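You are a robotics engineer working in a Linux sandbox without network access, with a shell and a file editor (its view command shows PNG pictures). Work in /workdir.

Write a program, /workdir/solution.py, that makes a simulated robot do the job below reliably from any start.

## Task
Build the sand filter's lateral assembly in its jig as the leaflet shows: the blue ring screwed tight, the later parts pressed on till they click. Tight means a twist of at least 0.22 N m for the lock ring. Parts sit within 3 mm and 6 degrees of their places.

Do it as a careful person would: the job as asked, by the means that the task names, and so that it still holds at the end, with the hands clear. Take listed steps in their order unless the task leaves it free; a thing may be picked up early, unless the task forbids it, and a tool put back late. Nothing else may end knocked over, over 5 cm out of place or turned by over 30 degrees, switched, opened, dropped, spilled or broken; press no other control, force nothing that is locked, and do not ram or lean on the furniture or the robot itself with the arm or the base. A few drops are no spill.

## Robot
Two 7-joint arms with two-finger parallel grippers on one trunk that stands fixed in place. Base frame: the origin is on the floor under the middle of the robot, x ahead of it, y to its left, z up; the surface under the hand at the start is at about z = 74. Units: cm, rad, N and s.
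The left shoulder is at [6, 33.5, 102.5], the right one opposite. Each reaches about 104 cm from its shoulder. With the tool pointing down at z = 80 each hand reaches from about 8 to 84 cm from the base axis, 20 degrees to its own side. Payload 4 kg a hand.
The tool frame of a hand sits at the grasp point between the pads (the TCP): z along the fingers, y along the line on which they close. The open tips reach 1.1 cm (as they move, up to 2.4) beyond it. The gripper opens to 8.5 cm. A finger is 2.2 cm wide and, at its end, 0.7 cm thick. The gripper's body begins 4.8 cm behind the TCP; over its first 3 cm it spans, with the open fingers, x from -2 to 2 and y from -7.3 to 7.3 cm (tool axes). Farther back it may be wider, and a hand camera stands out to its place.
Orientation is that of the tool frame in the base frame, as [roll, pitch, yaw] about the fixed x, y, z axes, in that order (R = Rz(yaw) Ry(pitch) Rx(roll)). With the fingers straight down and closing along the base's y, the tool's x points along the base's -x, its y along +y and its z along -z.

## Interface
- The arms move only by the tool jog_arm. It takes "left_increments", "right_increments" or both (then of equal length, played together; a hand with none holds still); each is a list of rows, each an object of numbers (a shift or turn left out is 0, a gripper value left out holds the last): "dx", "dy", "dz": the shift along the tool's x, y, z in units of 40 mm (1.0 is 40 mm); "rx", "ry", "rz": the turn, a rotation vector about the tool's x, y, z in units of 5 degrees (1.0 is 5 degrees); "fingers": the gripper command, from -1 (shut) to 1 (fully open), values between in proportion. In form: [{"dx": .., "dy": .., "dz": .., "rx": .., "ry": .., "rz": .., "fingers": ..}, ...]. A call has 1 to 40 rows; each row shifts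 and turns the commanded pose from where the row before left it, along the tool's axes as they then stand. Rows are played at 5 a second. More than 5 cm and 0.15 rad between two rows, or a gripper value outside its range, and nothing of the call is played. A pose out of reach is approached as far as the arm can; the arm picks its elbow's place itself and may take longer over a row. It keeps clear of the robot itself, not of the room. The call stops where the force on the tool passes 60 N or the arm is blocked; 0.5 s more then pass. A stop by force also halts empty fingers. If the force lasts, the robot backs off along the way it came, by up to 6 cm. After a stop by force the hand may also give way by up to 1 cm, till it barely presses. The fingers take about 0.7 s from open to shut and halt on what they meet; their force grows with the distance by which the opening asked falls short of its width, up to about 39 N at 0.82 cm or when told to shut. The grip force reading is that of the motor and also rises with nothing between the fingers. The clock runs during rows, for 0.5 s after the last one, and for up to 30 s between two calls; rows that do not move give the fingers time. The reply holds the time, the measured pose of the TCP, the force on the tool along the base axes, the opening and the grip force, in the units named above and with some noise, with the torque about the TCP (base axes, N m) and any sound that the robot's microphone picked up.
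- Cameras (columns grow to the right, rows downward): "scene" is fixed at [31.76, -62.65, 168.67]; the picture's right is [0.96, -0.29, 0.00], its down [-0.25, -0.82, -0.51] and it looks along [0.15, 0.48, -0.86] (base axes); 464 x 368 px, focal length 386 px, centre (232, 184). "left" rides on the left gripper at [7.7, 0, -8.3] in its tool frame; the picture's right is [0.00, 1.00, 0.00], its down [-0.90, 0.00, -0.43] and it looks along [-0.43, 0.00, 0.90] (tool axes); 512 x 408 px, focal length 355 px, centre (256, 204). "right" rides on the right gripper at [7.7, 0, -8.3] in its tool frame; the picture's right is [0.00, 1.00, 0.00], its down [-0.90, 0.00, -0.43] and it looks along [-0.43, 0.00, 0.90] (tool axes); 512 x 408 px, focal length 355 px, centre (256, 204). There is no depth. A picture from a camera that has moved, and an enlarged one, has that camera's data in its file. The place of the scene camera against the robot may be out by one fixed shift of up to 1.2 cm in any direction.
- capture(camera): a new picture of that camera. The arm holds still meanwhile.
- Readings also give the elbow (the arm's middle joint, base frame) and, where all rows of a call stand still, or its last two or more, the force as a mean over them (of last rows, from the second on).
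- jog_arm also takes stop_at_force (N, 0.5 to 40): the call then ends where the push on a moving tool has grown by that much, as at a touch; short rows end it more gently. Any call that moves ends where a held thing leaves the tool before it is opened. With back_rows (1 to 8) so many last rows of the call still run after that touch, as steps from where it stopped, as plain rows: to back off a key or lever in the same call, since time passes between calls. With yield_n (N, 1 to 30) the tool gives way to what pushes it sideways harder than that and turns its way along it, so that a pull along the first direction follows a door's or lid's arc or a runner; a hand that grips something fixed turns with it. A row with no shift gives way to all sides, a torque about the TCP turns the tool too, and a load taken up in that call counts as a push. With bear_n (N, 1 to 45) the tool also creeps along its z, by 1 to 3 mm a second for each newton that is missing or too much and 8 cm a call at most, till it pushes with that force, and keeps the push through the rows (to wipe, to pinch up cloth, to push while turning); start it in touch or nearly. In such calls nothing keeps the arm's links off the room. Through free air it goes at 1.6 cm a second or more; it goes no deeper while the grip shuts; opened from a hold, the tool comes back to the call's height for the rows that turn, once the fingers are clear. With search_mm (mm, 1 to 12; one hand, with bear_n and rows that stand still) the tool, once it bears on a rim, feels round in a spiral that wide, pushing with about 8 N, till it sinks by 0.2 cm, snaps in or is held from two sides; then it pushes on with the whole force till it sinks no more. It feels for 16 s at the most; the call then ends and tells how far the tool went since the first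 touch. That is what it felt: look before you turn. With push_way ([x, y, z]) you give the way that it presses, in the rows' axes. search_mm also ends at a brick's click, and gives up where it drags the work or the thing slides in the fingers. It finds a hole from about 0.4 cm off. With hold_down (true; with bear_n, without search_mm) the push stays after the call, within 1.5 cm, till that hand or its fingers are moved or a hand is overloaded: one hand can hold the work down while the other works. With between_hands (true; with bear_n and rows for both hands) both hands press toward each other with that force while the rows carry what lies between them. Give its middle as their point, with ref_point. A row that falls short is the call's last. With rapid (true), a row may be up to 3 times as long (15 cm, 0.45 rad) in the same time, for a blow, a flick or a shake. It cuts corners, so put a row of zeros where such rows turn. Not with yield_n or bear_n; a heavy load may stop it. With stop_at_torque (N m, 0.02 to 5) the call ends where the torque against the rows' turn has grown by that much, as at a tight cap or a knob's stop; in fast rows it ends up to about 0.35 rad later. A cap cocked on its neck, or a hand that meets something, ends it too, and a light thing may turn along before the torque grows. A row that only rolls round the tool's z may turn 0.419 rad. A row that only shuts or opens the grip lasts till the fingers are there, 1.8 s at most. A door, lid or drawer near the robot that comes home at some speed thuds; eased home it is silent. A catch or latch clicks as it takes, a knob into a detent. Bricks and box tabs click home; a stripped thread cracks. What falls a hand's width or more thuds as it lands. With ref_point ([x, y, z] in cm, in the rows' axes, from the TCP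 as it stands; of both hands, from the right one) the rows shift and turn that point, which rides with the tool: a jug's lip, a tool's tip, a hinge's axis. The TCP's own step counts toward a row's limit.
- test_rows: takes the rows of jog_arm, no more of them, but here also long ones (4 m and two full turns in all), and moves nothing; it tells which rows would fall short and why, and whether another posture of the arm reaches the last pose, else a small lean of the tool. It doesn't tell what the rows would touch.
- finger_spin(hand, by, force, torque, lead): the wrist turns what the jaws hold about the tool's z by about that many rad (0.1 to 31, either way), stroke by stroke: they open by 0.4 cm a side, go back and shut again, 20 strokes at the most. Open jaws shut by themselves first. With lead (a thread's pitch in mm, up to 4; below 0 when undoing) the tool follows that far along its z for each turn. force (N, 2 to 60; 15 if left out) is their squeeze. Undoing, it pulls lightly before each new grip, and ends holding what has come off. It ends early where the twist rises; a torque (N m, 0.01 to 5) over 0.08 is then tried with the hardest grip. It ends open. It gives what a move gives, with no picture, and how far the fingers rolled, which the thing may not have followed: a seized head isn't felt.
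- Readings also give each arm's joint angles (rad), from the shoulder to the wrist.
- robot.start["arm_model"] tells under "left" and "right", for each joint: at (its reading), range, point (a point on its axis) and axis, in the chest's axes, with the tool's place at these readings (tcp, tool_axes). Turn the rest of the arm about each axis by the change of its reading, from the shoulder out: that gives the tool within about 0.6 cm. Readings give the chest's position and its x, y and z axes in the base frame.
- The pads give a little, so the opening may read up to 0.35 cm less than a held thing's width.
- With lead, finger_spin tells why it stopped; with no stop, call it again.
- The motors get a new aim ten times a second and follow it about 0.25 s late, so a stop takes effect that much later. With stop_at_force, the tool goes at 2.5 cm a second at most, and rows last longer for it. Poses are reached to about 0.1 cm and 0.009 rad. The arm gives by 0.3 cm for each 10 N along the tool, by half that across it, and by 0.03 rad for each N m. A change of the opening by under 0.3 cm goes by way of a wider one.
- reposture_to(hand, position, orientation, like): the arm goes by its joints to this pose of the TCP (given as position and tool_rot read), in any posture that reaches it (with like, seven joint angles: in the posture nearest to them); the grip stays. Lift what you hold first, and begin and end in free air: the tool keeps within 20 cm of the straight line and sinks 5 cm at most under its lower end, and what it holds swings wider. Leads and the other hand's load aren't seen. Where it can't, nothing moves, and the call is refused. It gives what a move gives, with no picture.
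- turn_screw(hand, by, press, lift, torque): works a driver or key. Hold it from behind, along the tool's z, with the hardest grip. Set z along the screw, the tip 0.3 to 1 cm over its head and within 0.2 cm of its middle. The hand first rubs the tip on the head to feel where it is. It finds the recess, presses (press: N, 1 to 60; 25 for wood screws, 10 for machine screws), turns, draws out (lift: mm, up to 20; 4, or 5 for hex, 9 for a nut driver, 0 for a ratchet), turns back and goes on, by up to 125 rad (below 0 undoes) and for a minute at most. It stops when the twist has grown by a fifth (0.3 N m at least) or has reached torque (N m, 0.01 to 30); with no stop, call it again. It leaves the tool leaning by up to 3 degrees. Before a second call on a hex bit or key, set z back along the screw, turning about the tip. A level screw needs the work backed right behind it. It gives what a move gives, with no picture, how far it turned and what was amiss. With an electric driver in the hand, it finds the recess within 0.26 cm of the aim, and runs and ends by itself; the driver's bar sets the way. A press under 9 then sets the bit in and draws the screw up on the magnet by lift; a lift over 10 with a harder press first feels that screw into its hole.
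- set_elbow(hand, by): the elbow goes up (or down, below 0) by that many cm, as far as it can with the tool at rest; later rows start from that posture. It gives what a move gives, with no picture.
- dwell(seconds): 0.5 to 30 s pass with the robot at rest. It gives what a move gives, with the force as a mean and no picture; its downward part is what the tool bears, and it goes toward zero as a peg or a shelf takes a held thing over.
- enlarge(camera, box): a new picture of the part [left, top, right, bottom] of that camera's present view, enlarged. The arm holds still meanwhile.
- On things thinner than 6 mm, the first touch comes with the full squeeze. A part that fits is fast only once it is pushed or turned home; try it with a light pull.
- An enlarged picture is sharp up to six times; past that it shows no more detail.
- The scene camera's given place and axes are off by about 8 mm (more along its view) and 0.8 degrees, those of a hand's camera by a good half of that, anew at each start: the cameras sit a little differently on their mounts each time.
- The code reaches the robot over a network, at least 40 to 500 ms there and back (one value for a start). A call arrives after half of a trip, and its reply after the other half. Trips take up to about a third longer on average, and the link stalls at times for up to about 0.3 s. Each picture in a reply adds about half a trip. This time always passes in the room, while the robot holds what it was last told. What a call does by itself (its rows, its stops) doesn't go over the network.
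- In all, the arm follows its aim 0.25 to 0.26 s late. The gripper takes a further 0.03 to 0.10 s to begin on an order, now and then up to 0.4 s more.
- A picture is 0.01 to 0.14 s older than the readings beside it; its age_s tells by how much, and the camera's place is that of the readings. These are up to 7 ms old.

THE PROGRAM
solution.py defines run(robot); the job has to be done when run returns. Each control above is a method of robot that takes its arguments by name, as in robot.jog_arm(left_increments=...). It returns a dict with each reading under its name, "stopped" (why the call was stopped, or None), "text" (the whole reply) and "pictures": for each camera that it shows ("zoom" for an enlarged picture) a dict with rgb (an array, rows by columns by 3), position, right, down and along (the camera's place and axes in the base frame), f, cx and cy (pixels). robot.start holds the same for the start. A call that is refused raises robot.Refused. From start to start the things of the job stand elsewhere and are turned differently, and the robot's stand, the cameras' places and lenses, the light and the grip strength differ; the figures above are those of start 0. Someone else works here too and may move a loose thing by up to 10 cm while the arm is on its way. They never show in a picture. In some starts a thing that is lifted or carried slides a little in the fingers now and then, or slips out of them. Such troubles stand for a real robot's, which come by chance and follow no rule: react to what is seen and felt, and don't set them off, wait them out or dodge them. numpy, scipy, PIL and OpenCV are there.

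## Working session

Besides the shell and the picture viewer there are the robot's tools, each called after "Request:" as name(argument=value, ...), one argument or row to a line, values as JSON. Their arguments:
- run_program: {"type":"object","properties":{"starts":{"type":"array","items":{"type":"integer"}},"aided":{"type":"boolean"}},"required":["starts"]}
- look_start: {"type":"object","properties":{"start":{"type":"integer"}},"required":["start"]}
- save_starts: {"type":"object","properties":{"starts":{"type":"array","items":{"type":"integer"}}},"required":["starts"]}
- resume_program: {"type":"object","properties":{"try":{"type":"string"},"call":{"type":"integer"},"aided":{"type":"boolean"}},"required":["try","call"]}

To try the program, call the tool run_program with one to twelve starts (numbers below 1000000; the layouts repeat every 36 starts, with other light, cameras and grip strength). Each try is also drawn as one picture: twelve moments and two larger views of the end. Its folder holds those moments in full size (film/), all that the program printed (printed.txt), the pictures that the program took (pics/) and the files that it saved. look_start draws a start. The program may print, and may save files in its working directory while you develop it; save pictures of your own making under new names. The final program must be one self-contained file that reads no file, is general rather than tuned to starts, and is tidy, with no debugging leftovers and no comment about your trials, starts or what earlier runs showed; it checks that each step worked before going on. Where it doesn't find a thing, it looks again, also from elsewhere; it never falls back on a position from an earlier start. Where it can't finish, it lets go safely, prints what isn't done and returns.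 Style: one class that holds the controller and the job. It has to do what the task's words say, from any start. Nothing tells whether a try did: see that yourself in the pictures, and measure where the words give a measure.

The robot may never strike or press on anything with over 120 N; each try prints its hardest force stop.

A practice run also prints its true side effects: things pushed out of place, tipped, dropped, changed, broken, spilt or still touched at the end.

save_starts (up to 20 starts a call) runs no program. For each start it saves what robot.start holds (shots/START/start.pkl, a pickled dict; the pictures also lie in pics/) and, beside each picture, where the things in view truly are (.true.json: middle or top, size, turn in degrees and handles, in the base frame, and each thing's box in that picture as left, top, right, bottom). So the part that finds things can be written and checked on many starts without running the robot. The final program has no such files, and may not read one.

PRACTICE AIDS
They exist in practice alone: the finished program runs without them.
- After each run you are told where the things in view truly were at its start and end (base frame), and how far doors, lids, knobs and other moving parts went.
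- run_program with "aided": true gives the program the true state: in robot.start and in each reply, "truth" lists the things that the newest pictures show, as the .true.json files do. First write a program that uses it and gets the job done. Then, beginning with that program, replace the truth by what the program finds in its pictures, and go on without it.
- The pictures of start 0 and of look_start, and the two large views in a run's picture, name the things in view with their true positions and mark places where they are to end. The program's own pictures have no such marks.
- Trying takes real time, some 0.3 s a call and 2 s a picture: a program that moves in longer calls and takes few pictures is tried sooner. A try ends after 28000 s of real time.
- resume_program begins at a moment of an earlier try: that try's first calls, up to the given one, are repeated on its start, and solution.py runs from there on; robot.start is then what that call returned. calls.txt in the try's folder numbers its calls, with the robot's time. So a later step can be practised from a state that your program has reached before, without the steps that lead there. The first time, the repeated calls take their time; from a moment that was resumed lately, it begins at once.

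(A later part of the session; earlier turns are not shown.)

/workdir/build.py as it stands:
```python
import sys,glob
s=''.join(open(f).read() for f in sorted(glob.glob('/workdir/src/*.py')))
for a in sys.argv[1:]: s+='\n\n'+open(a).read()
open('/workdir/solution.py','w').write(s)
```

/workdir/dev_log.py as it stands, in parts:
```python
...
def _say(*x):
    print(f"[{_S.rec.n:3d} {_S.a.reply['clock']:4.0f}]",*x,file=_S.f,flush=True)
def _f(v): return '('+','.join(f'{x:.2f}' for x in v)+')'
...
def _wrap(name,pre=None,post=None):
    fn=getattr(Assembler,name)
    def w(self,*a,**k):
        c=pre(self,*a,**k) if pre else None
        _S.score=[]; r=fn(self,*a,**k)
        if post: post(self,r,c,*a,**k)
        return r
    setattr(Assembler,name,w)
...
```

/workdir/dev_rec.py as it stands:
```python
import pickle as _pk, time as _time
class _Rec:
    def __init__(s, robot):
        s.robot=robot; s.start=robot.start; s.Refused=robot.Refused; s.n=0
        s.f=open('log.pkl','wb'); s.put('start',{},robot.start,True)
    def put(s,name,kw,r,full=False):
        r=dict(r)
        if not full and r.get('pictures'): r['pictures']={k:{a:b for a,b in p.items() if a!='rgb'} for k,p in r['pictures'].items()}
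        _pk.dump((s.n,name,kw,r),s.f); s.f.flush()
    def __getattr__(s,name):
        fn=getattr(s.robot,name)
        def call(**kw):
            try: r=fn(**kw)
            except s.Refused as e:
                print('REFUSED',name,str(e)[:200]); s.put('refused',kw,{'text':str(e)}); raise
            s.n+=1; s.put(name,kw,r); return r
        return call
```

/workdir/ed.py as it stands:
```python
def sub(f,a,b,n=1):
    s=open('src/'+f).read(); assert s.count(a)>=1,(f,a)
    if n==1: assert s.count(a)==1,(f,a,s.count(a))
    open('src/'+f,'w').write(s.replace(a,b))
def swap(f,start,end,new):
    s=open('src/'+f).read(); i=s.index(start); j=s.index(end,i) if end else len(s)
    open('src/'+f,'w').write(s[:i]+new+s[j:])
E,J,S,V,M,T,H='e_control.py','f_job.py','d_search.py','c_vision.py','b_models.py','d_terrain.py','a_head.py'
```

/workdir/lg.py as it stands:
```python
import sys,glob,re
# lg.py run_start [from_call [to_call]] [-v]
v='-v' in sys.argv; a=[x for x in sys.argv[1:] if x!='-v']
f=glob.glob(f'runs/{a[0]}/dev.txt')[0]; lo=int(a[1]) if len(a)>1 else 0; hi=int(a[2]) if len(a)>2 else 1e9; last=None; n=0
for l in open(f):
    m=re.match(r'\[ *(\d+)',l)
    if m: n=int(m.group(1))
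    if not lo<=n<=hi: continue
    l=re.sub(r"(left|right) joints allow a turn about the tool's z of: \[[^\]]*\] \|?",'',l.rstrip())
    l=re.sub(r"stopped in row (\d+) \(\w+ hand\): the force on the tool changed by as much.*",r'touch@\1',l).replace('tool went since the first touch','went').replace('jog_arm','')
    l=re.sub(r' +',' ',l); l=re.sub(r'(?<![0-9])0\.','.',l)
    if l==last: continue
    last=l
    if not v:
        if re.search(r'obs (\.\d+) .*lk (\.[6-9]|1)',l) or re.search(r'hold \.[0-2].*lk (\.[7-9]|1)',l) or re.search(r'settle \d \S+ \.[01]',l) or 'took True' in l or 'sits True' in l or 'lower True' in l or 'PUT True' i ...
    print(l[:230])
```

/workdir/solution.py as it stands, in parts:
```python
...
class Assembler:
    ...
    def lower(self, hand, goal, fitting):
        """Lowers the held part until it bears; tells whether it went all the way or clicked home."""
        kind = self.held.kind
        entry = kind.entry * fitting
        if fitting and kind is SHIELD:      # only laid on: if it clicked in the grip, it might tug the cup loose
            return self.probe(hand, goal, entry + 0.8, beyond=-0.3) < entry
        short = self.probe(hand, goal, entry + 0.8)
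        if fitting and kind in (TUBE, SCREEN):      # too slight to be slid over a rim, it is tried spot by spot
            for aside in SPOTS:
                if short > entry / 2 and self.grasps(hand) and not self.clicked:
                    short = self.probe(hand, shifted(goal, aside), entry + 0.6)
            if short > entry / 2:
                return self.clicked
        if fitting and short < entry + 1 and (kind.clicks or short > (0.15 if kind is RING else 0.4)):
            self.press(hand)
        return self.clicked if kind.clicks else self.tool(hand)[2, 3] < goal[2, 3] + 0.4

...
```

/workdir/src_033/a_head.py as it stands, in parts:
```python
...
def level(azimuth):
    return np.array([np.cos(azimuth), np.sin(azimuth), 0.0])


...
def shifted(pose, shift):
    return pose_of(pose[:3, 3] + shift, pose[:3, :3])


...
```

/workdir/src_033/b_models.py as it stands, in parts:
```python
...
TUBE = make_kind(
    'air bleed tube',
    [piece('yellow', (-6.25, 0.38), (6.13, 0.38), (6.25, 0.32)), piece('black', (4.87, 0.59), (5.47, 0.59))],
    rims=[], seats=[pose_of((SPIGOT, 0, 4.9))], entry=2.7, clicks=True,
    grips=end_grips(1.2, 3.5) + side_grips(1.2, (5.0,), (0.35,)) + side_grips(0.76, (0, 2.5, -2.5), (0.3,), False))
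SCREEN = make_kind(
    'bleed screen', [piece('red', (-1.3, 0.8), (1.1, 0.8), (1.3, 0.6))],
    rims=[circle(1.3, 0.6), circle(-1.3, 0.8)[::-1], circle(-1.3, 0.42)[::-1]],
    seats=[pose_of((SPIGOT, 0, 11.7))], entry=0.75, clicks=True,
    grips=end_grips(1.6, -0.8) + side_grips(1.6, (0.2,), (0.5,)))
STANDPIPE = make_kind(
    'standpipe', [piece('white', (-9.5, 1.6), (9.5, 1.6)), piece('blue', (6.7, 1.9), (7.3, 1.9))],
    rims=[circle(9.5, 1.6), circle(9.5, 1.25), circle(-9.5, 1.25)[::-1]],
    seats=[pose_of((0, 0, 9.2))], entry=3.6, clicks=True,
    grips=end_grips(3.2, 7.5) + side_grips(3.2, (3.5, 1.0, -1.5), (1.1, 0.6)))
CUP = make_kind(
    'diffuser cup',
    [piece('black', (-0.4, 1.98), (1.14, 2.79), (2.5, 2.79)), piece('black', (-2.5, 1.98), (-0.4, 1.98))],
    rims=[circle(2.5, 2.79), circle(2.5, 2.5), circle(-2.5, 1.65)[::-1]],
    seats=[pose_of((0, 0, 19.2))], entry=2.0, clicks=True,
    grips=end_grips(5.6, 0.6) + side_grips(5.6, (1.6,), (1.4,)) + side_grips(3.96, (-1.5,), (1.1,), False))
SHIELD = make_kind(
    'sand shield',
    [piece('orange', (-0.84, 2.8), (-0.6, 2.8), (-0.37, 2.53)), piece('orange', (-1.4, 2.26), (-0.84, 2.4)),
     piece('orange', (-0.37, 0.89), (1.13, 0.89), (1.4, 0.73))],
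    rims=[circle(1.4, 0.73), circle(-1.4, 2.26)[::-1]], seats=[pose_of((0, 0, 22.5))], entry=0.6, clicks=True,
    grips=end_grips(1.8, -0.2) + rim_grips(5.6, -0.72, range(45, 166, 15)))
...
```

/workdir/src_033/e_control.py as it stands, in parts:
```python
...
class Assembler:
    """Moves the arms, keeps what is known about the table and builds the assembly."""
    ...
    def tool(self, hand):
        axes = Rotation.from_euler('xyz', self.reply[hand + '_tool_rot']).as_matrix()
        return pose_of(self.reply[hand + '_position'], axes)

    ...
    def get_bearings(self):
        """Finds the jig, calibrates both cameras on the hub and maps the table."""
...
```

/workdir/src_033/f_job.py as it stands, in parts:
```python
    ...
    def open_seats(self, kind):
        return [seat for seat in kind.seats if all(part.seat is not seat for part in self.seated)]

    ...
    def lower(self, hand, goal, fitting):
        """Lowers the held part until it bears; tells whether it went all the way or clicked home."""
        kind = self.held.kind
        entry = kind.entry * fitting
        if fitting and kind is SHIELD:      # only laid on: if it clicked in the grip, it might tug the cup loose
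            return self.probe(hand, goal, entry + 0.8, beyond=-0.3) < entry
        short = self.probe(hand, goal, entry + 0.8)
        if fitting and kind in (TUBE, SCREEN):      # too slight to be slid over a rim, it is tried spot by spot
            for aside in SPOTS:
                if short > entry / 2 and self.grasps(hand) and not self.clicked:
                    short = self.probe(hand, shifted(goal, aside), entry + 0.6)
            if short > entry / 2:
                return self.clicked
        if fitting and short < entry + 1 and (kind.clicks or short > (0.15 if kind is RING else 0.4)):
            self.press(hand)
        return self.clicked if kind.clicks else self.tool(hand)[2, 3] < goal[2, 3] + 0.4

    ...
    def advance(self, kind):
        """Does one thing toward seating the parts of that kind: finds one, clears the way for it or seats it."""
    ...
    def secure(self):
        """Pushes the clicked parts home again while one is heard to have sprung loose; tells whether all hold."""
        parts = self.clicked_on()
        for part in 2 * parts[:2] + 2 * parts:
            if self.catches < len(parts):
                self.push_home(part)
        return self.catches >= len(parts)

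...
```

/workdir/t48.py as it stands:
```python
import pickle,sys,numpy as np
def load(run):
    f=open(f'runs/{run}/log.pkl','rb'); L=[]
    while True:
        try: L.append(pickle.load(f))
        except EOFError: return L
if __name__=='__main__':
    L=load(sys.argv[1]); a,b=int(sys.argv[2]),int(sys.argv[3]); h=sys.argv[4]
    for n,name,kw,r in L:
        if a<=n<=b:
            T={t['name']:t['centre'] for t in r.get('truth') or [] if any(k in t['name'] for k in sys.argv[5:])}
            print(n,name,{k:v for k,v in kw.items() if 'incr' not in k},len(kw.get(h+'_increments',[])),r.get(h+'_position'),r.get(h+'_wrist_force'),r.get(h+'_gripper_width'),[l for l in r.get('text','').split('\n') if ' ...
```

View /workdir/runs/034_start24/film.png

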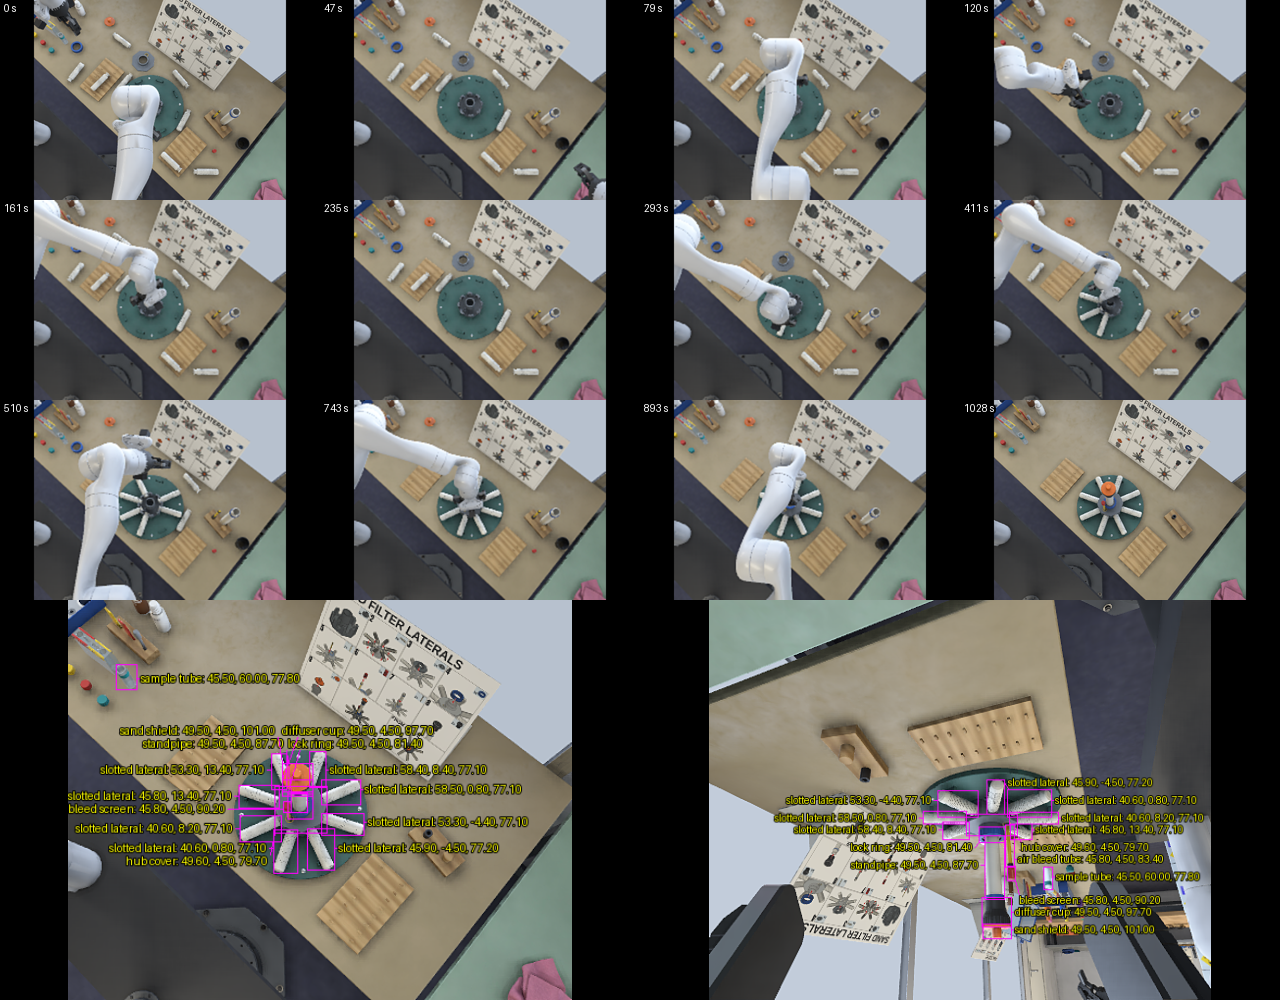

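```bash
cd /workdir; python3 lg.py 034_start25 395 460 -v | cut -c1-150; python3 t48.py 034_start25 410 432 right cup standpipe | cut -c1-260; grep -c "" /dev/null; grep -h "search" runs/02[149]_*/dev.txt runs/03[34]_*/dev.txt | grep snap | sed 's/.*first touch: //' | cut -c1-50
```

```text
[395 837] ~ heard: snap | touch@22
[395 842] lower True (-.00,-.06,-.01)
[398 846] obs .27 (44.61,-.44,87.85) lk .75 .75 err(.11,.06,.15)
[398 846] PUT True
[398 846] TAKE diffuser cup right (44.15,-40.21,76.50) cost .6 tilt 0/0 -> (.00,.00,19.20)
[400 851] obs .07 (44.11,-40.25,76.55) lk .86 err(.01,-.05,.05)
[401 852] settle 1 .22 .1
[403 856] settle 1 .19 .06
[404 856] obs .03 (44.13,-40.23,76.56) lk .86 err(.03,-.03,.06)
[405 858] took True w 5.37
[409 864] hold .05 (-.03,-.01,2.55) (.00,.00,-1.00) lk .78 err(.02,.01,.03)
[411 867] settle 1 .1 .02
[412 867] ~ touch@9
[413 869] ~ search the right went: [.03, -.07, -.09] | heard: snap, pop | stopped in row 2 (right hand): it sank and bears again, or is held from two 
[413 872] lower True (.05,-.03,.01)
[416 876] obs .11 (44.49,-.53,97.73) lk .84 .84 err(-.01,-.03,.03)
[416 876] PUT True
[420 898] settle 1 .25 .07
[422 899] ~ touch@3
[428 927] settle 1 .25 .05
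[429 927] ~ heard: snap
[430 929] ~ touch@6
[432 936] TAKE sand shield left (73.85,33.15,75.54) cost 1.1 tilt 9/10 -> (.00,.00,22.50)
[435 950] obs .2 (73.85,33.21,75.43) lk .96 err(-.05,.01,.03)
[436 951] settle 1 .3 .07
[438 956] settle 1 .15 .06
[439 956] obs .08 (73.82,33.21,75.39) lk .92 err(-.08,.01,-.01)
[440 957] took True w 1.78
[444 964] hold .07 (.02,.04,2.51) (.19,.00,-.98) lk .83 err(-.03,.03,-.04)
[446 968] lower True (-.04,-.10,.32)
[449 971] obs .14 (44.42,-.43,101.25) lk .96 err(-.08,.07,.05)
[452 975] ~ heard: snap | touch@8
[453 979] PUT True
410 jog_arm {'stop_at_force': 3} 5 [44.56, -0.53, 103.13] [-0.7, 0.1, -0.8] 5.37 [] {'standpipe': [44.5, -0.5, 87.7], 'diffuser cup': [44.6, -0.6, 100.5]}
411 jog_arm {} 2 [44.52, -0.46, 103.13] [0.3, 1.2, 0.2] 5.37 [] {'standpipe': [44.5, -0.5, 87.7], 'diffuser cup': [44.5, -0.5, 100.5]}
412 jog_arm {'stop_at_force': 3} 16 [44.56, -0.37, 102.17] [0.6, -0.2, 0.4] 5.37 [] {'standpipe': [44.5, -0.5, 87.7], 'diffuser cup': [44.6, -0.4, 99.5]}
413 jog_arm {'bear_n': 12, 'search_mm': 4, 'push_way': [-0.006999942833473392, -0.0035925578418417956, 0.9999690466851866]} 2 [44.56, -0.48, 100.33] [0.1, -0.3, -0.4] 5.37 ['heard: snap, pop'] {'standpipe': [44.5, -0.5, 87.7], 'diffuser cup': [44.5, -0.5, 97.7
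414 jog_arm {} 2 [44.56, -0.49, 100.33] [1.8, -0.7, -0.7] 6.9 [] {'standpipe': [44.5, -0.5, 87.7], 'diffuser cup': [44.5, -0.5, 97.7]}
415 jog_arm {'stop_at_force': 8} 11 [44.65, -0.56, 104.88] [-0.3, 0.9, 0.3] 6.9 [] {'standpipe': [44.5, -0.5, 87.7], 'diffuser cup': [44.5, -0.5, 97.7]}
416 enlarge {'camera': 'right', 'box': [114, 94, 405, 325]} 0 None None None [] {'standpipe': [44.5, -0.5, 87.7], 'diffuser cup': [44.5, -0.5, 97.7]}
417 jog_arm {} 35 [33.8, -55.55, 108.45] [0.0, 0.1, 0.2] 8.52 [] {'standpipe': [44.5, -0.5, 87.7], 'diffuser cup': [44.5, -0.5, 97.7]}
418 jog_arm {} 0 [33.79, -55.54, 108.45] [0.2, 0.8, 0.2] 8.52 [] {'standpipe': [44.5, -0.5, 87.7], 'diffuser cup': [44.5, -0.5, 97.7]}
419 jog_arm {'stop_at_force': 3} 0 [33.79, -55.54, 108.45] [0.7, -0.3, -0.5] 8.52 [] {'standpipe': [44.5, -0.5, 87.7], 'diffuser cup': [44.5, -0.5, 97.7]}
420 jog_arm {} 0 [33.79, -55.54, 108.46] [-0.1, -0.6, -0.2] 8.52 [] {'standpipe': [44.5, -0.5, 87.7], 'diffuser cup': [44.5, -0.5, 97.7]}
421 jog_arm {} 0 [33.79, -55.54, 108.45] [-0.5, 0.2, 0.2] 8.52 [] {'standpipe': [44.5, -0.5, 87.7], 'diffuser cup': [44.6, -0.5, 97.7]}
422 jog_arm {'stop_at_force': 3} 0 [33.79, -55.54, 108.45] [-0.9, -0.6, -0.4] 8.52 [] {'standpipe': [44.5, -0.5, 87.7], 'diffuser cup': [44.6, -0.5, 97.7]}
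423 jog_arm {} 0 [33.79, -55.54, 108.45] [-0.4, 0.6, 0.1] 8.52 [] {'standpipe': [44.5, -0.5, 87.7], 'diffuser cup': [44.5, -0.5, 97.7]}
424 jog_arm {'stop_at_force': 8} 0 [33.79, -55.54, 108.45] [0.0, -0.2, 0.2] 8.52 [] {'standpipe': [44.5, -0.5, 87.7], 'diffuser cup': [44.5, -0.5, 97.7]}
425 jog_arm {} 0 [33.8, -55.53, 108.45] [0.5, -0.4, -0.6] 8.52 [] {'standpipe': [44.5, -0.5, 87.7], 'diffuser cup': [44.5, -0.5, 97.7]}
426 jog_arm {} 27 [51.02, -7.0, 94.26] [-0.7, 0.1, 0.1] 4.52 [] {'standpipe': [44.5, -0.5, 87.7], 'diffuser cup': [44.5, -0.5, 97.7]}
427 jog_arm {'stop_at_force': 3} 24 [45.74, -1.53, 89.46] [-0.3, 0.3, 0.6] 4.52 [] {'standpipe': [44.5, -0.5, 87.7], 'diffuser cup': [44.5, -0.5, 97.7]}
428 jog_arm {} 2 [45.58, -1.56, 89.61] [0.8, 0.4, 0.2] 4.52 [] {'standpipe': [44.5, -0.5, 87.7], 'diffuser cup': [44.5, -0.5, 97.7]}
429 jog_arm {} 2 [45.58, -1.57, 89.64] [-0.7, -1.1, 1.6] 3.2 ['heard: snap'] {'standpipe': [44.5, -0.5, 87.7], 'diffuser cup': [44.5, -0.5, 97.7]}
430 jog_arm {'stop_at_force': 8} 8 [45.57, -1.57, 89.64] [0.4, -0.4, 1.8] 3.2 [] {'standpipe': [44.5, -0.5, 87.7], 'diffuser cup': [44.5, -0.5, 97.7]}
431 jog_arm {} 2 [45.57, -1.57, 89.64] [0.4, 0.9, -0.1] 4.47 [] {'standpipe': [44.5, -0.5, 87.7], 'diffuser cup': [44.5, -0.5, 97.7]}
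432 jog_arm {'stop_at_force': 8} 19 [51.03, -7.13, 94.12] [-0.3, 0.5, -0.2] 4.47 [] {'standpipe': [44.5, -0.5, 87.7], 'diffuser cup': [44.5, -0.5, 97.7]}
0
[-0.11, -0.32, -0.75] | heard: snap | stopped in r
[-0.03, 0.01, -0.09] | heard: snap | stopped in ro
[0.04, 0.0, -0.08] | heard: snap | stopped in row 
[-0.05, 0.05, -0.35] | heard: snap | stopped in ro
[-0.01, -0.11, -3.56] | heard: snap | stopped in r
[0.0, 0.05, -0.08] | heard: snap | stopped in row 
[-0.06, -0.08, -0.08] | heard: snap | stopped in r
[-0.01, -0.14, -1.84] | heard: snap | stopped in r
[0.1, -0.03, -0.09] | heard: snap | stopped in row
[-0.02, -0.03, -0.08] | heard: snap | stopped in r
[-0.09, 0.0, -0.08] | heard: snap | stopped in row
[0.02, -0.01, -0.1] | heard: snap | stopped in row
[-0.03, 0.04, -0.08] | heard: snap | stopped in ro
[0.05, 0.01, -0.08] | heard: snap | stopped in row
[-0.07, 0.05, -0.08] | heard: snap | stopped in ro
[0.07, 0.06, -0.08] | heard: snap | stopped in row
[-0.05, -0.02, -0.08] | heard: snap | stopped in r
[-0.18, 0.12, -1.17] | heard: snap | stopped in ro
[-0.02, -0.18, -2.52] | heard: snap, pop | stopped
[0.0, 0.02, -0.08] | heard: snap | stopped in row 
[0.03, -0.07, -0.09] | heard: snap, pop | stopped 
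```

```bash
cd /workdir; cat > e11.py <<'E'
from ed import *
sub(J,"        if fitting and kind in (TUBE, SCREEN):      # too slight to be slid over a rim, it is tried spot by spot\n",
      "        if fitting and kind in (TUBE, SCREEN, CUP):     # trying spot by spot is gentler than sliding over the rim\n")
sub(J,"            if short > entry / 2:\n","            if short > entry / 2 and kind is not CUP:\n")
E
python3 e11.py; cat > dev_pop.py <<'E'
def _build(self):
    if not self.get_bearings(): return
    for kind in (STANDPIPE,CUP,SHIELD):
        for _ in range(5):
            if self.open_seats(kind): self.advance(kind)
        _say('SECURE',self.secure())
Assembler.build=_build
_wrap('push_home',lambda s,p:_say('PUSH_HOME',p.kind.name),lambda s,r,c,p:_say('   catches',s.catches))
_wrap('probe',None,lambda s,r,c,h,g,*a,**k:_say('   probe',round(r,2),_f(g[:3,3]),_f(s.tool(h)[:3,3])))
_lo=Assembler.lower; _seen=set()
def _lower(self,h,goal,fitting):
    k=self.held.kind
    if fitting and k in (CUP,SHIELD) and k.name not in _seen:
        _seen.add(k.name); goal=shifted(goal,(0.2 if k is CUP else 0.4)*level(self.reply['clock']))
    return _lo(self,h,goal,fitting)
Assembler.lower=_lower
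E
python3 build.py dev_rec.py dev_log.py dev_pop.py
```

```text
(no output)
```

Request:
run_program(
  starts=[56,58,59,61],
  aided=true,
)

```text
start 56: the program ran to its end; ended at 394 s after 162 calls; force stops 0; side effects: none; picture: runs/035_start56/film.png
truly, at the start (base frame, cm): slotted lateral middle [47.4, 7.8, 75.2], turned 24.0 degrees; slotted lateral middle [50.7, 25.8, 76.1], turned 13.0 degrees; slotted lateral middle [52.3, 36.5, 75.2], turned -126.0 degrees; slotted lateral middle [61.2, 20.7, 76.1], turned 96.0 degrees; slotted lateral middle [67.2, -21.7, 75.2], turned 10.0 degrees; slotted lateral middle [44.0, -16.0, 75.9], turned 70.0 degrees; slotted lateral middle [54.5, -31.7, 76.1], turned -87.0 degrees; slotted lateral middle [76.9, -12.5, 75.2], turned -121.0 degrees; hub cover middle [72.8, 18.6, 74.9], turned 99.0 degrees; lock ring middle [73.2, 38.9, 74.8], turned -6.0 degrees; standpipe middle [48.8, -43.4, 83.5], turned 36.0 degrees; air bleed tube middle [68.9, -31.0, 82.0], turned -89.0 degrees; diffuser cup middle [84.5, -37.6, 76.5], turned -26.0 degrees; sand shield middle [61.8, 34.2, 75.4], turned 9.0 degrees; lateral board middle [52.1, -31.8, 74.6], turned -87.0 degrees; lateral board middle [54.0, 20.0, 74.6], turned -84.0 degrees
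truly, at the end (base frame, cm): slotted lateral middle [47.4, 7.8, 75.2], turned 24.0 degrees; slotted lateral middle [50.7, 25.8, 76.1], turned 13.0 degrees; slotted lateral middle [52.3, 36.5, 75.2], turned -126.0 degrees; slotted lateral middle [61.2, 20.7, 76.1], turned 96.0 degrees; slotted lateral middle [67.2, -21.7, 75.2], turned 10.0 degrees; slotted lateral middle [44.0, -16.0, 75.9], turned 70.0 degrees; slotted lateral middle [54.5, -31.7, 76.1], turned -87.0 degrees; slotted lateral middle [76.9, -12.5, 75.2], turned -121.0 degrees; hub cover middle [72.8, 18.6, 74.9], turned 99.0 degrees; lock ring middle [73.2, 38.9, 74.8], turned -6.0 degrees; standpipe middle [59.5, -5.5, 87.7], turned 81.0 degrees; air bleed tube middle [68.9, -31.0, 82.0], turned -89.0 degrees; bleed screen middle [52.1, -49.7, 75.3], turned -128.0 degrees; diffuser cup middle [59.5, -5.5, 97.7], turned 7.0 degrees; sand shield middle [59.5, -5.5, 101.0], turned -57.0 degrees; red stopper middle [47.5, 57.5, 75.1], turned -90.0 degrees
Not done: lateral, hub cover, lock ring, air bleed tube, bleed screen, standpipe, diffuser cup, sand shield
clock 393.7 calls 162

start 58: the program ran to its end; ended at 458 s after 183 calls; force stops 0; side effects: none; picture: runs/035_start58/film.png
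truly, at the start (base frame, cm): slotted lateral middle [43.2, 14.4, 76.1], turned 90.0 degrees; slotted lateral middle [46.6, 35.7, 75.2], turned 176.0 degrees; slotted lateral middle [56.2, 6.8, 75.2], turned 178.0 degrees; slotted lateral middle [37.4, 4.7, 75.2], turned 88.0 degrees; slotted lateral middle [45.8, -43.8, 76.0], turned -78.0 degrees; slotted lateral middle [36.3, -37.4, 75.2], turned 94.0 degrees; slotted lateral middle [54.6, -28.4, 75.3], turned -6.0 degrees; slotted lateral middle [39.3, -19.6, 75.2], turned -73.0 degrees; hub cover middle [68.0, 18.3, 74.9], turned -89.0 degrees; lock ring middle [67.7, 36.3, 74.8], turned -110.0 degrees; standpipe middle [73.8, -30.2, 83.5], turned -18.0 degrees; air bleed tube middle [65.2, -31.0, 82.0], turned -89.0 degrees; bleed screen middle [52.1, -51.9, 75.3], turned 15.0 degrees; diffuser cup middle [66.4, -46.3, 76.5], turned 69.0 degrees; sand shield middle [39.9, 28.7, 75.4], turned -2.0 degrees; lateral board middle [50.3, 14.5, 74.6], turned -90.0 degrees
truly, at the end (base frame, cm): slotted lateral middle [43.2, 14.4, 76.1], turned 90.0 degrees; slotted lateral middle [46.6, 35.7, 75.2], turned 176.0 degrees; slotted lateral middle [56.2, 6.8, 75.2], turned 178.0 degrees; slotted lateral middle [37.4, 4.7, 75.2], turned 88.0 degrees; slotted lateral middle [45.8, -43.8, 76.0], turned -78.0 degrees; slotted lateral middle [36.3, -37.4, 75.2], turned 94.0 degrees; slotted lateral middle [54.6, -28.4, 75.3], turned -6.0 degrees; slotted lateral middle [39.3, -19.6, 75.2], turned -73.0 degrees; hub cover middle [68.0, 18.3, 74.9], turned -89.0 degrees; lock ring middle [67.7, 36.3, 74.8], turned -110.0 degrees; standpipe middle [54.5, -10.5, 87.7], turned 3.0 degrees; air bleed tube middle [65.2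, -31.0, 82.0], turned -89.0 degrees; bleed screen middle [52.1, -51.9, 75.3], turned 15.0 degrees; diffuser cup middle [54.5, -10.5, 97.7], turned 105.0 degrees; sand shield middle [54.5, -10.5, 101.0], turned -33.0 degrees; red stopper middle [42.5, 52.5, 75.1], turned -90.0 degrees
Not done: lateral, hub cover, lock ring, air bleed tube, bleed screen, standpipe, diffuser cup, sand shield
clock 457.4 calls 183

start 59: the program ran to its end; ended at 427 s after 168 calls; force stops 0; side effects: none; picture: runs/035_start59/film.png
truly, at the start (base frame, cm): slotted lateral middle [32.2, 21.7, 75.2], turned -91.0 degrees; slotted lateral middle [41.1, 15.0, 76.1], turned 90.0 degrees; slotted lateral middle [61.0, 39.1, 75.2], turned 175.0 degrees; slotted lateral middle [46.7, 28.8, 75.2], turned 84.0 degrees; slotted lateral middle [37.0, -35.8, 76.1], turned -85.0 degrees; slotted lateral middle [44.3, -56.6, 75.2], turned 45.0 degrees; slotted lateral middle [62.4, -44.5, 75.2], turned -84.0 degrees; slotted lateral middle [57.6, -34.9, 75.2], turned -72.0 degrees; hub cover middle [63.7, 12.0, 74.9], turned -118.0 degrees; lock ring middle [56.0, 30.0, 74.8], turned 33.0 degrees; standpipe middle [64.8, -19.9, 83.5], turned -13.0 degrees; air bleed tube middle [74.8, -31.2, 82.0], turned -118.0 degrees; bleed screen middle [36.3, -24.7, 75.3], turned -168.0 degrees; diffuser cup middle [32.8, -47.8, 76.5], turned 170.0 degrees; sand shield middle [35.2, 2.7, 75.4], turned 39.0 degrees; filter hub middle [49.5, -10.5, 78.5], turned -90.0 degrees
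truly, at the end (base frame, cm): slotted lateral middle [32.2, 21.7, 75.2], turned -91.0 degrees; slotted lateral middle [41.1, 15.0, 76.1], turned 90.0 degrees; slotted lateral middle [61.0, 39.1, 75.2], turned 175.0 degrees; slotted lateral middle [46.7, 28.8, 75.2], turned 84.0 degrees; slotted lateral middle [37.0, -35.8, 76.1], turned -85.0 degrees; slotted lateral middle [44.3, -56.6, 75.2], turned 45.0 degrees; slotted lateral middle [62.4, -44.5, 75.2], turned -84.0 degrees; slotted lateral middle [57.6, -34.9, 75.2], turned -72.0 degrees; hub cover middle [63.7, 12.0, 74.9], turned -118.0 degrees; lock ring middle [56.0, 30.0, 74.8], turned 33.0 degrees; standpipe middle [49.5, -10.5, 87.7], turned 3.0 degrees; air bleed tube middle [74.8, -31.2, 82.0], turned -118.0 degrees; bleed screen middle [36.3, -24.7, 75.3], turned -168.0 degrees; diffuser cup middle [49.5, -10.5, 97.7], turned -135.0 degrees; sand shield middle [49.5, -10.5, 101.0], turned 21.0 degrees; twin comparator block middle [45.5, 55.5, 78.0], turned -86.0 degrees
Not done: lateral, hub cover, lock ring, air bleed tube, bleed screen, standpipe, diffuser cup, sand shield
clock 426.4 calls 168

start 61: the program ran to its end; ended at 472 s after 179 calls; force stops 0; side effects: none; picture: runs/035_start61/film.png
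truly, at the start (base frame, cm): slotted lateral middle [31.2, 11.4, 75.2], turned -133.0 degrees; slotted lateral middle [26.6, 26.5, 75.2], turned -86.0 degrees; slotted lateral middle [37.3, 43.5, 75.2], turned 19.0 degrees; slotted lateral middle [45.7, 25.0, 76.1], turned 90.0 degrees; slotted lateral middle [29.7, -41.7, 75.2], turned -143.0 degrees; slotted lateral middle [28.0, -12.1, 75.2], turned 77.0 degrees; slotted lateral middle [36.4, -32.9, 76.1], turned 13.0 degrees; slotted lateral middle [69.0, -39.4, 75.2], turned -176.0 degrees; hub cover middle [57.5, 23.5, 74.9], turned -50.0 degrees; lock ring middle [52.2, 40.6, 74.8], turned 105.0 degrees; standpipe middle [65.8, -24.4, 83.5], turned -165.0 degrees; air bleed tube middle [60.3, -16.1, 82.0], turned -89.0 degrees; bleed screen middle [54.6, -18.0, 75.3], turned -122.0 degrees; diffuser cup middle [44.1, -40.2, 76.5], turned -179.0 degrees; sand shield middle [73.9, 33.2, 75.4], turned -13.0 degrees; lateral board middle [38.5, 25.0, 74.6], turned -90.0 degrees
truly, at the end (base frame, cm): slotted lateral middle [31.2, 11.4, 75.2], turned -133.0 degrees; slotted lateral middle [26.6, 26.5, 75.2], turned -86.0 degrees; slotted lateral middle [37.3, 43.5, 75.2], turned 19.0 degrees; slotted lateral middle [45.7, 25.0, 76.1], turned 90.0 degrees; slotted lateral middle [29.7, -41.7, 75.2], turned -143.0 degrees; slotted lateral middle [28.0, -12.1, 75.2], turned 77.0 degrees; slotted lateral middle [36.4, -32.9, 76.1], turned 13.0 degrees; slotted lateral middle [69.0, -39.4, 75.2], turned -176.0 degrees; hub cover middle [57.5, 23.5, 74.9], turned -50.0 degrees; lock ring middle [52.2, 40.6, 74.8], turned 105.0 degrees; standpipe middle [44.5, -0.5, 87.7], turned -138.0 degrees; air bleed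 tube middle [60.3, -16.1, 82.0], turned -89.0 degrees; bleed screen middle [54.6, -18.0, 75.3], turned -122.0 degrees; diffuser cup middle [44.5, -0.5, 97.7], turned -128.0 degrees; sand shield middle [44.5, -0.5, 101.0], turned -50.0 degrees; sample tube middle [40.5, 55.0, 77.8], turned -90.0 degrees
Not done: lateral, hub cover, lock ring, air bleed tube, bleed screen, standpipe, diffuser cup, sand shield
clock 472.3 calls 179
```

```bash
cd /workdir; for s in 56 58 59 61; do echo == $s; python3 lg.py 035_start$s -v | sed -n '/TAKE diff/,$p' | grep "TAKE\|probe\|heard\|lower\|PUSH\|PRESS\|SECURE\|search" | cut -c1-90; done
```

```text
== 56
[111 292] TAKE diffuser cup right (84.51,-37.63,76.52) cost 1.4 tilt 20/20 -> (.00,.00,19.
[126 318] ~ heard: snap | touch@16
[126 322] probe .04 (58.78,-5.93,100.60) (58.80,-5.79,100.64)
[126 322] lower True (.02,.14,.04)
[129 326] SECURE True
[129 326] TAKE sand shield left (61.67,34.14,75.44) cost 1.3 tilt 11/10 -> (.00,.00,22.50)
[146 362] probe .61 (58.91,-5.66,103.49) (58.92,-5.67,104.10)
[146 362] lower False (.01,-.01,.61)
[154 372] probe .31 (58.99,-5.26,103.48) (58.94,-5.27,103.79)
[154 372] lower True (-.05,-.01,.31)
[160 380] ~ heard: snap | touch@9
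[160 383] probe .15 (59.04,-5.27,104.76) (59.12,-5.24,104.91)
[161 385] SECURE True
== 58
[109 309] TAKE diffuser cup right (66.35,-46.34,76.52) cost .4 tilt 0/0 -> (.00,.00,19.20)
[123 342] TAKE diffuser cup right (58.68,-47.08,76.57) cost .4 tilt 0/0 -> (.00,.00,19.20)
[136 370] probe 2.02 (54.46,-10.59,100.32) (54.44,-10.57,102.34)
[139 374] probe 2.02 (54.38,-10.51,100.32) (54.43,-10.45,102.34)
[144 382] probe 2.02 (54.47,-10.72,100.32) (54.46,-10.78,102.34)
[146 383] ~ heard: snap | touch@16
[146 387] probe .03 (54.56,-10.46,100.32) (54.60,-10.40,100.35)
[146 387] lower True (.14,.19,.03)
[149 392] SECURE True
[149 392] TAKE sand shield right (39.95,28.62,75.40) cost .8 tilt 9/10 -> (.00,.00,22.50)
[161 418] probe 1.31 (53.75,-10.86,103.49) (53.69,-10.90,104.80)
[161 418] lower False (-.06,-.04,1.31)
[173 433] probe .32 (54.13,-10.78,104.19) (54.08,-10.79,104.51)
[173 433] lower True (-.05,-.01,.32)
[181 445] ~ heard: snap | touch@8
[181 448] probe .11 (54.18,-10.76,104.77) (54.10,-10.79,104.88)
[182 450] SECURE True
== 59
[110 313] TAKE diffuser cup right (32.73,-47.83,76.53) cost .7 tilt 10/10 -> (.00,.00,19.2
[124 343] probe 2.09 (49.57,-10.25,100.39) (49.54,-10.22,102.48)
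[127 348] probe 2.08 (49.48,-10.17,100.39) (49.49,-10.07,102.47)
[129 351] probe 2.08 (49.58,-10.39,100.39) (49.51,-10.38,102.47)
[131 355] probe 2.09 (49.66,-10.12,100.39) (49.65,-10.17,102.48)
[134 360] probe 2.07 (49.39,-10.28,100.39) (49.40,-10.21,102.46)
[136 361] ~ heard: snap | touch@15
[136 365] probe .09 (49.73,-10.36,100.39) (49.80,-10.32,100.48)
[136 365] lower True (.23,-.07,.09)
[139 369] SECURE True
[139 369] TAKE sand shield right (35.17,2.67,75.45) cost .3 tilt 0/0 -> (.00,.00,22.50)
[154 396] probe .65 (49.85,-10.43,103.20) (49.74,-10.44,103.85)
[154 396] lower False (-.11,-.01,.65)
[160 405] probe .41 (49.45,-10.47,103.18) (49.56,-10.45,103.59)
[160 405] lower True (.11,.02,.41)
[166 414] ~ heard: snap | touch@9
[166 417] probe -.03 (49.49,-10.55,104.85) (49.57,-10.50,104.82)
[167 419] SECURE True
== 61
[113 295] TAKE diffuser cup right (44.20,-40.24,76.55) cost .6 tilt 0/0 -> (.00,.00,19.20)
[126 320] ~ heard: snap | touch@16
[126 324] probe .02 (44.37,-.45,100.36) (44.53,-.46,100.38)
[126 324] lower True (.16,-.01,.02)
[129 329] SECURE True
[129 329] TAKE sand shield left (74.01,33.07,75.47) cost 1.1 tilt 9/10 -> (.00,.00,22.50)
[143 365] probe .58 (44.48,-.23,103.38) (44.46,-.14,103.96)
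[143 365] lower True (-.02,.09,.58)
[151 377] probe .45 (44.18,-.46,104.80) (44.18,-.42,105.25)
[152 379] PRESS_AGAIN
[152 379] TAKE sand shield left (44.77,-.24,101.45) cost .0 tilt 1/0 -> (.00,.00,22.50)
[159 390] ~ search the left went: [.16, -.27, -.17]
[160 407] ~ search the left went: [-.33, -.04, -.44] | heard: snap, pop | stopped in row 2
[163 426] PUSH_HOME sand shield
[171 446] PUSH_HOME diffuser cup
[175 456] ~ heard: snap
[178 464] SECURE True
```

```bash
cd /workdir; cat > e12.py <<'E'
from ed import *
sub(J,"beyond=-0.3) < entry\n","beyond=-0.3) < entry - 0.1 or self.clicked\n")
E
python3 e12.py; python3 build.py; rm -rf src_036; cp -r src src_036; awk 'length>120' solution.py; python3 -m pyflakes solution.py 2>&1 | head; python3 -c "import solution"; grep -n "open(\|print(\|truth\|pickle\|imwrite\|^class " solution.py; wc -l solution.py; sed -n 1,146p solution.py
```

```text
python3.13: No module named pyflakes
783:def footprint(points):
790:    np.maximum(heights, np.float32(points[:, 2].max()), out=heights, where=footprint(points) > 0)
879:class Assembler:
1665:            print('The work had to stop:', trouble)
1672:        print('Not done: ' + ', '.join(undone) if undone else 'The assembly is complete.')
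1676 solution.py
"""Builds the sand filter's lateral assembly in its jig, in the order of the leaflet.

Each hand camera is first calibrated on the hub, then the table is surveyed. Every part is
measured by fitting its model to the edges in the pictures: where it lies, how it sits in the
fingers and, once let go, whether it sits in its place.
Units are cm, rad and N. A pose is a 4 x 4 matrix; a part's origin is its middle, its z its axis.
"""
from contextlib import suppress
from itertools import product
from types import SimpleNamespace as Record

import cv2
import numpy as np
from scipy.ndimage import map_coordinates
from scipy.optimize import least_squares
from scipy.spatial.transform import Rotation

AHEAD, LEFT, UP = np.eye(3)
FLIP = np.diag([1.0, -1.0, -1.0, 1.0])
SIDE = {'left': 1, 'right': -1}
OTHER = {'left': 'right', 'right': 'left'}


# ---------------------------------------------------------------- geometry

def unit(vector):
    return vector / np.linalg.norm(vector, axis=-1, keepdims=True)


def dot(a, b):
    return np.sum(a * b, axis=-1)


def level(azimuth):
    return np.array([np.cos(azimuth), np.sin(azimuth), 0.0])


def bearing(vector):
    return np.arctan2(vector[1], vector[0])


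def wrap(angle):
    return (angle + np.pi) % (2 * np.pi) - np.pi


def angle_between(a, b):
    return np.arctan2(np.linalg.norm(np.cross(a, b), axis=-1), dot(a, b))


def turn(vector):
    return Rotation.from_rotvec(vector).as_matrix()


def turn_vector(matrix):
    return Rotation.from_matrix(matrix).as_rotvec()


def swing(a, b):
    """The rotation vector of the shortest turn from direction a to direction b."""
    axis = np.cross(a, b)
    return angle_between(a, b) * (unit(axis) if np.linalg.norm(axis) > 1e-9 else AHEAD)


def pose_of(point=(0, 0, 0), axes=np.eye(3)):
    pose = np.eye(4)
    pose[:3, :3], pose[:3, 3] = axes, point
    return pose


def inverse(pose):
    return pose_of(-pose[:3, 3] @ pose[:3, :3], pose[:3, :3].T)


def shifted(pose, shift):
    return pose_of(pose[:3, 3] + shift, pose[:3, :3])


def backed(pose, distance):
    return shifted(pose, -distance * pose[:3, 2])


def spun(angle):
    return pose_of(axes=turn(UP * angle))


def level_spin(pose):
    """The spin about a pose's z that brings its x as far up as it goes."""
    return spun(np.arctan2(pose[2, 1], pose[2, 0]) if abs(pose[2, 2]) < 0.9 else 0)


def carry(pose, points):
    return points @ pose[:3, :3].T + pose[:3, 3]


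def gap(a, b):
    return np.linalg.norm(a[:3, 3] - b[:3, 3])


def rows_between(a, b):
    """How many rows of jog_arm it takes from one pose to another."""
    return max(gap(a, b) / 4.5, np.linalg.norm(turn_vector(a[:3, :3].T @ b[:3, :3])) / 0.145)


def subdivided(last, poses):
    """The poses that follow last, with more between those that are too far apart for one row."""
    for pose in poses:
        count = max(int(np.ceil(rows_between(last, pose) - 1e-6)), 1)
        twist = turn_vector(last[:3, :3].T @ pose[:3, :3])
        for share in np.arange(1, count + 1) / count:
            yield pose_of(last[:3, 3] + share * (pose - last)[:3, 3], last[:3, :3] @ turn(share * twist))
        last = pose


def thinned(poses):
    """The poses without those that one row can pass over."""
    kept = [poses[0]]
    for pose, following in zip(poses[1:], poses[2:]):
        if rows_between(kept[-1], following) > 1:
            kept.append(pose)
    return kept + [poses[-1]]


def tool_axes(azimuth, lean):
    """Fingers down with the camera toward azimuth, then turned by the rotation vector lean."""
    return turn(lean) @ np.column_stack([level(azimuth), level(azimuth - np.pi / 2), -UP])


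def azimuth_and_lean(pose):
    lean = swing(-UP, pose[:3, 2])
    return bearing(turn(-lean) @ pose[:3, 0]), lean


def circle(height, radius, corners=48, offset=0.0):
    angles = np.arange(corners) * 2 * np.pi / corners
    return np.column_stack([offset + radius * np.cos(angles), radius * np.sin(angles), np.full(corners, height)])


def resample(loop, lengths, spacing):
    """Evenly spaced points on a closed polyline, and the number of the side that each lies on."""
    ends = np.concatenate([[0], np.cumsum(lengths)])
    spots = np.arange(spacing / 2, ends[-1], spacing)
    sides = np.searchsorted(ends, spots) - 1
    share = ((spots - ends[sides]) / lengths[sides])[:, None]
    return loop[sides] * (1 - share) + np.roll(loop, -1, axis=0)[sides] * share, sides
```

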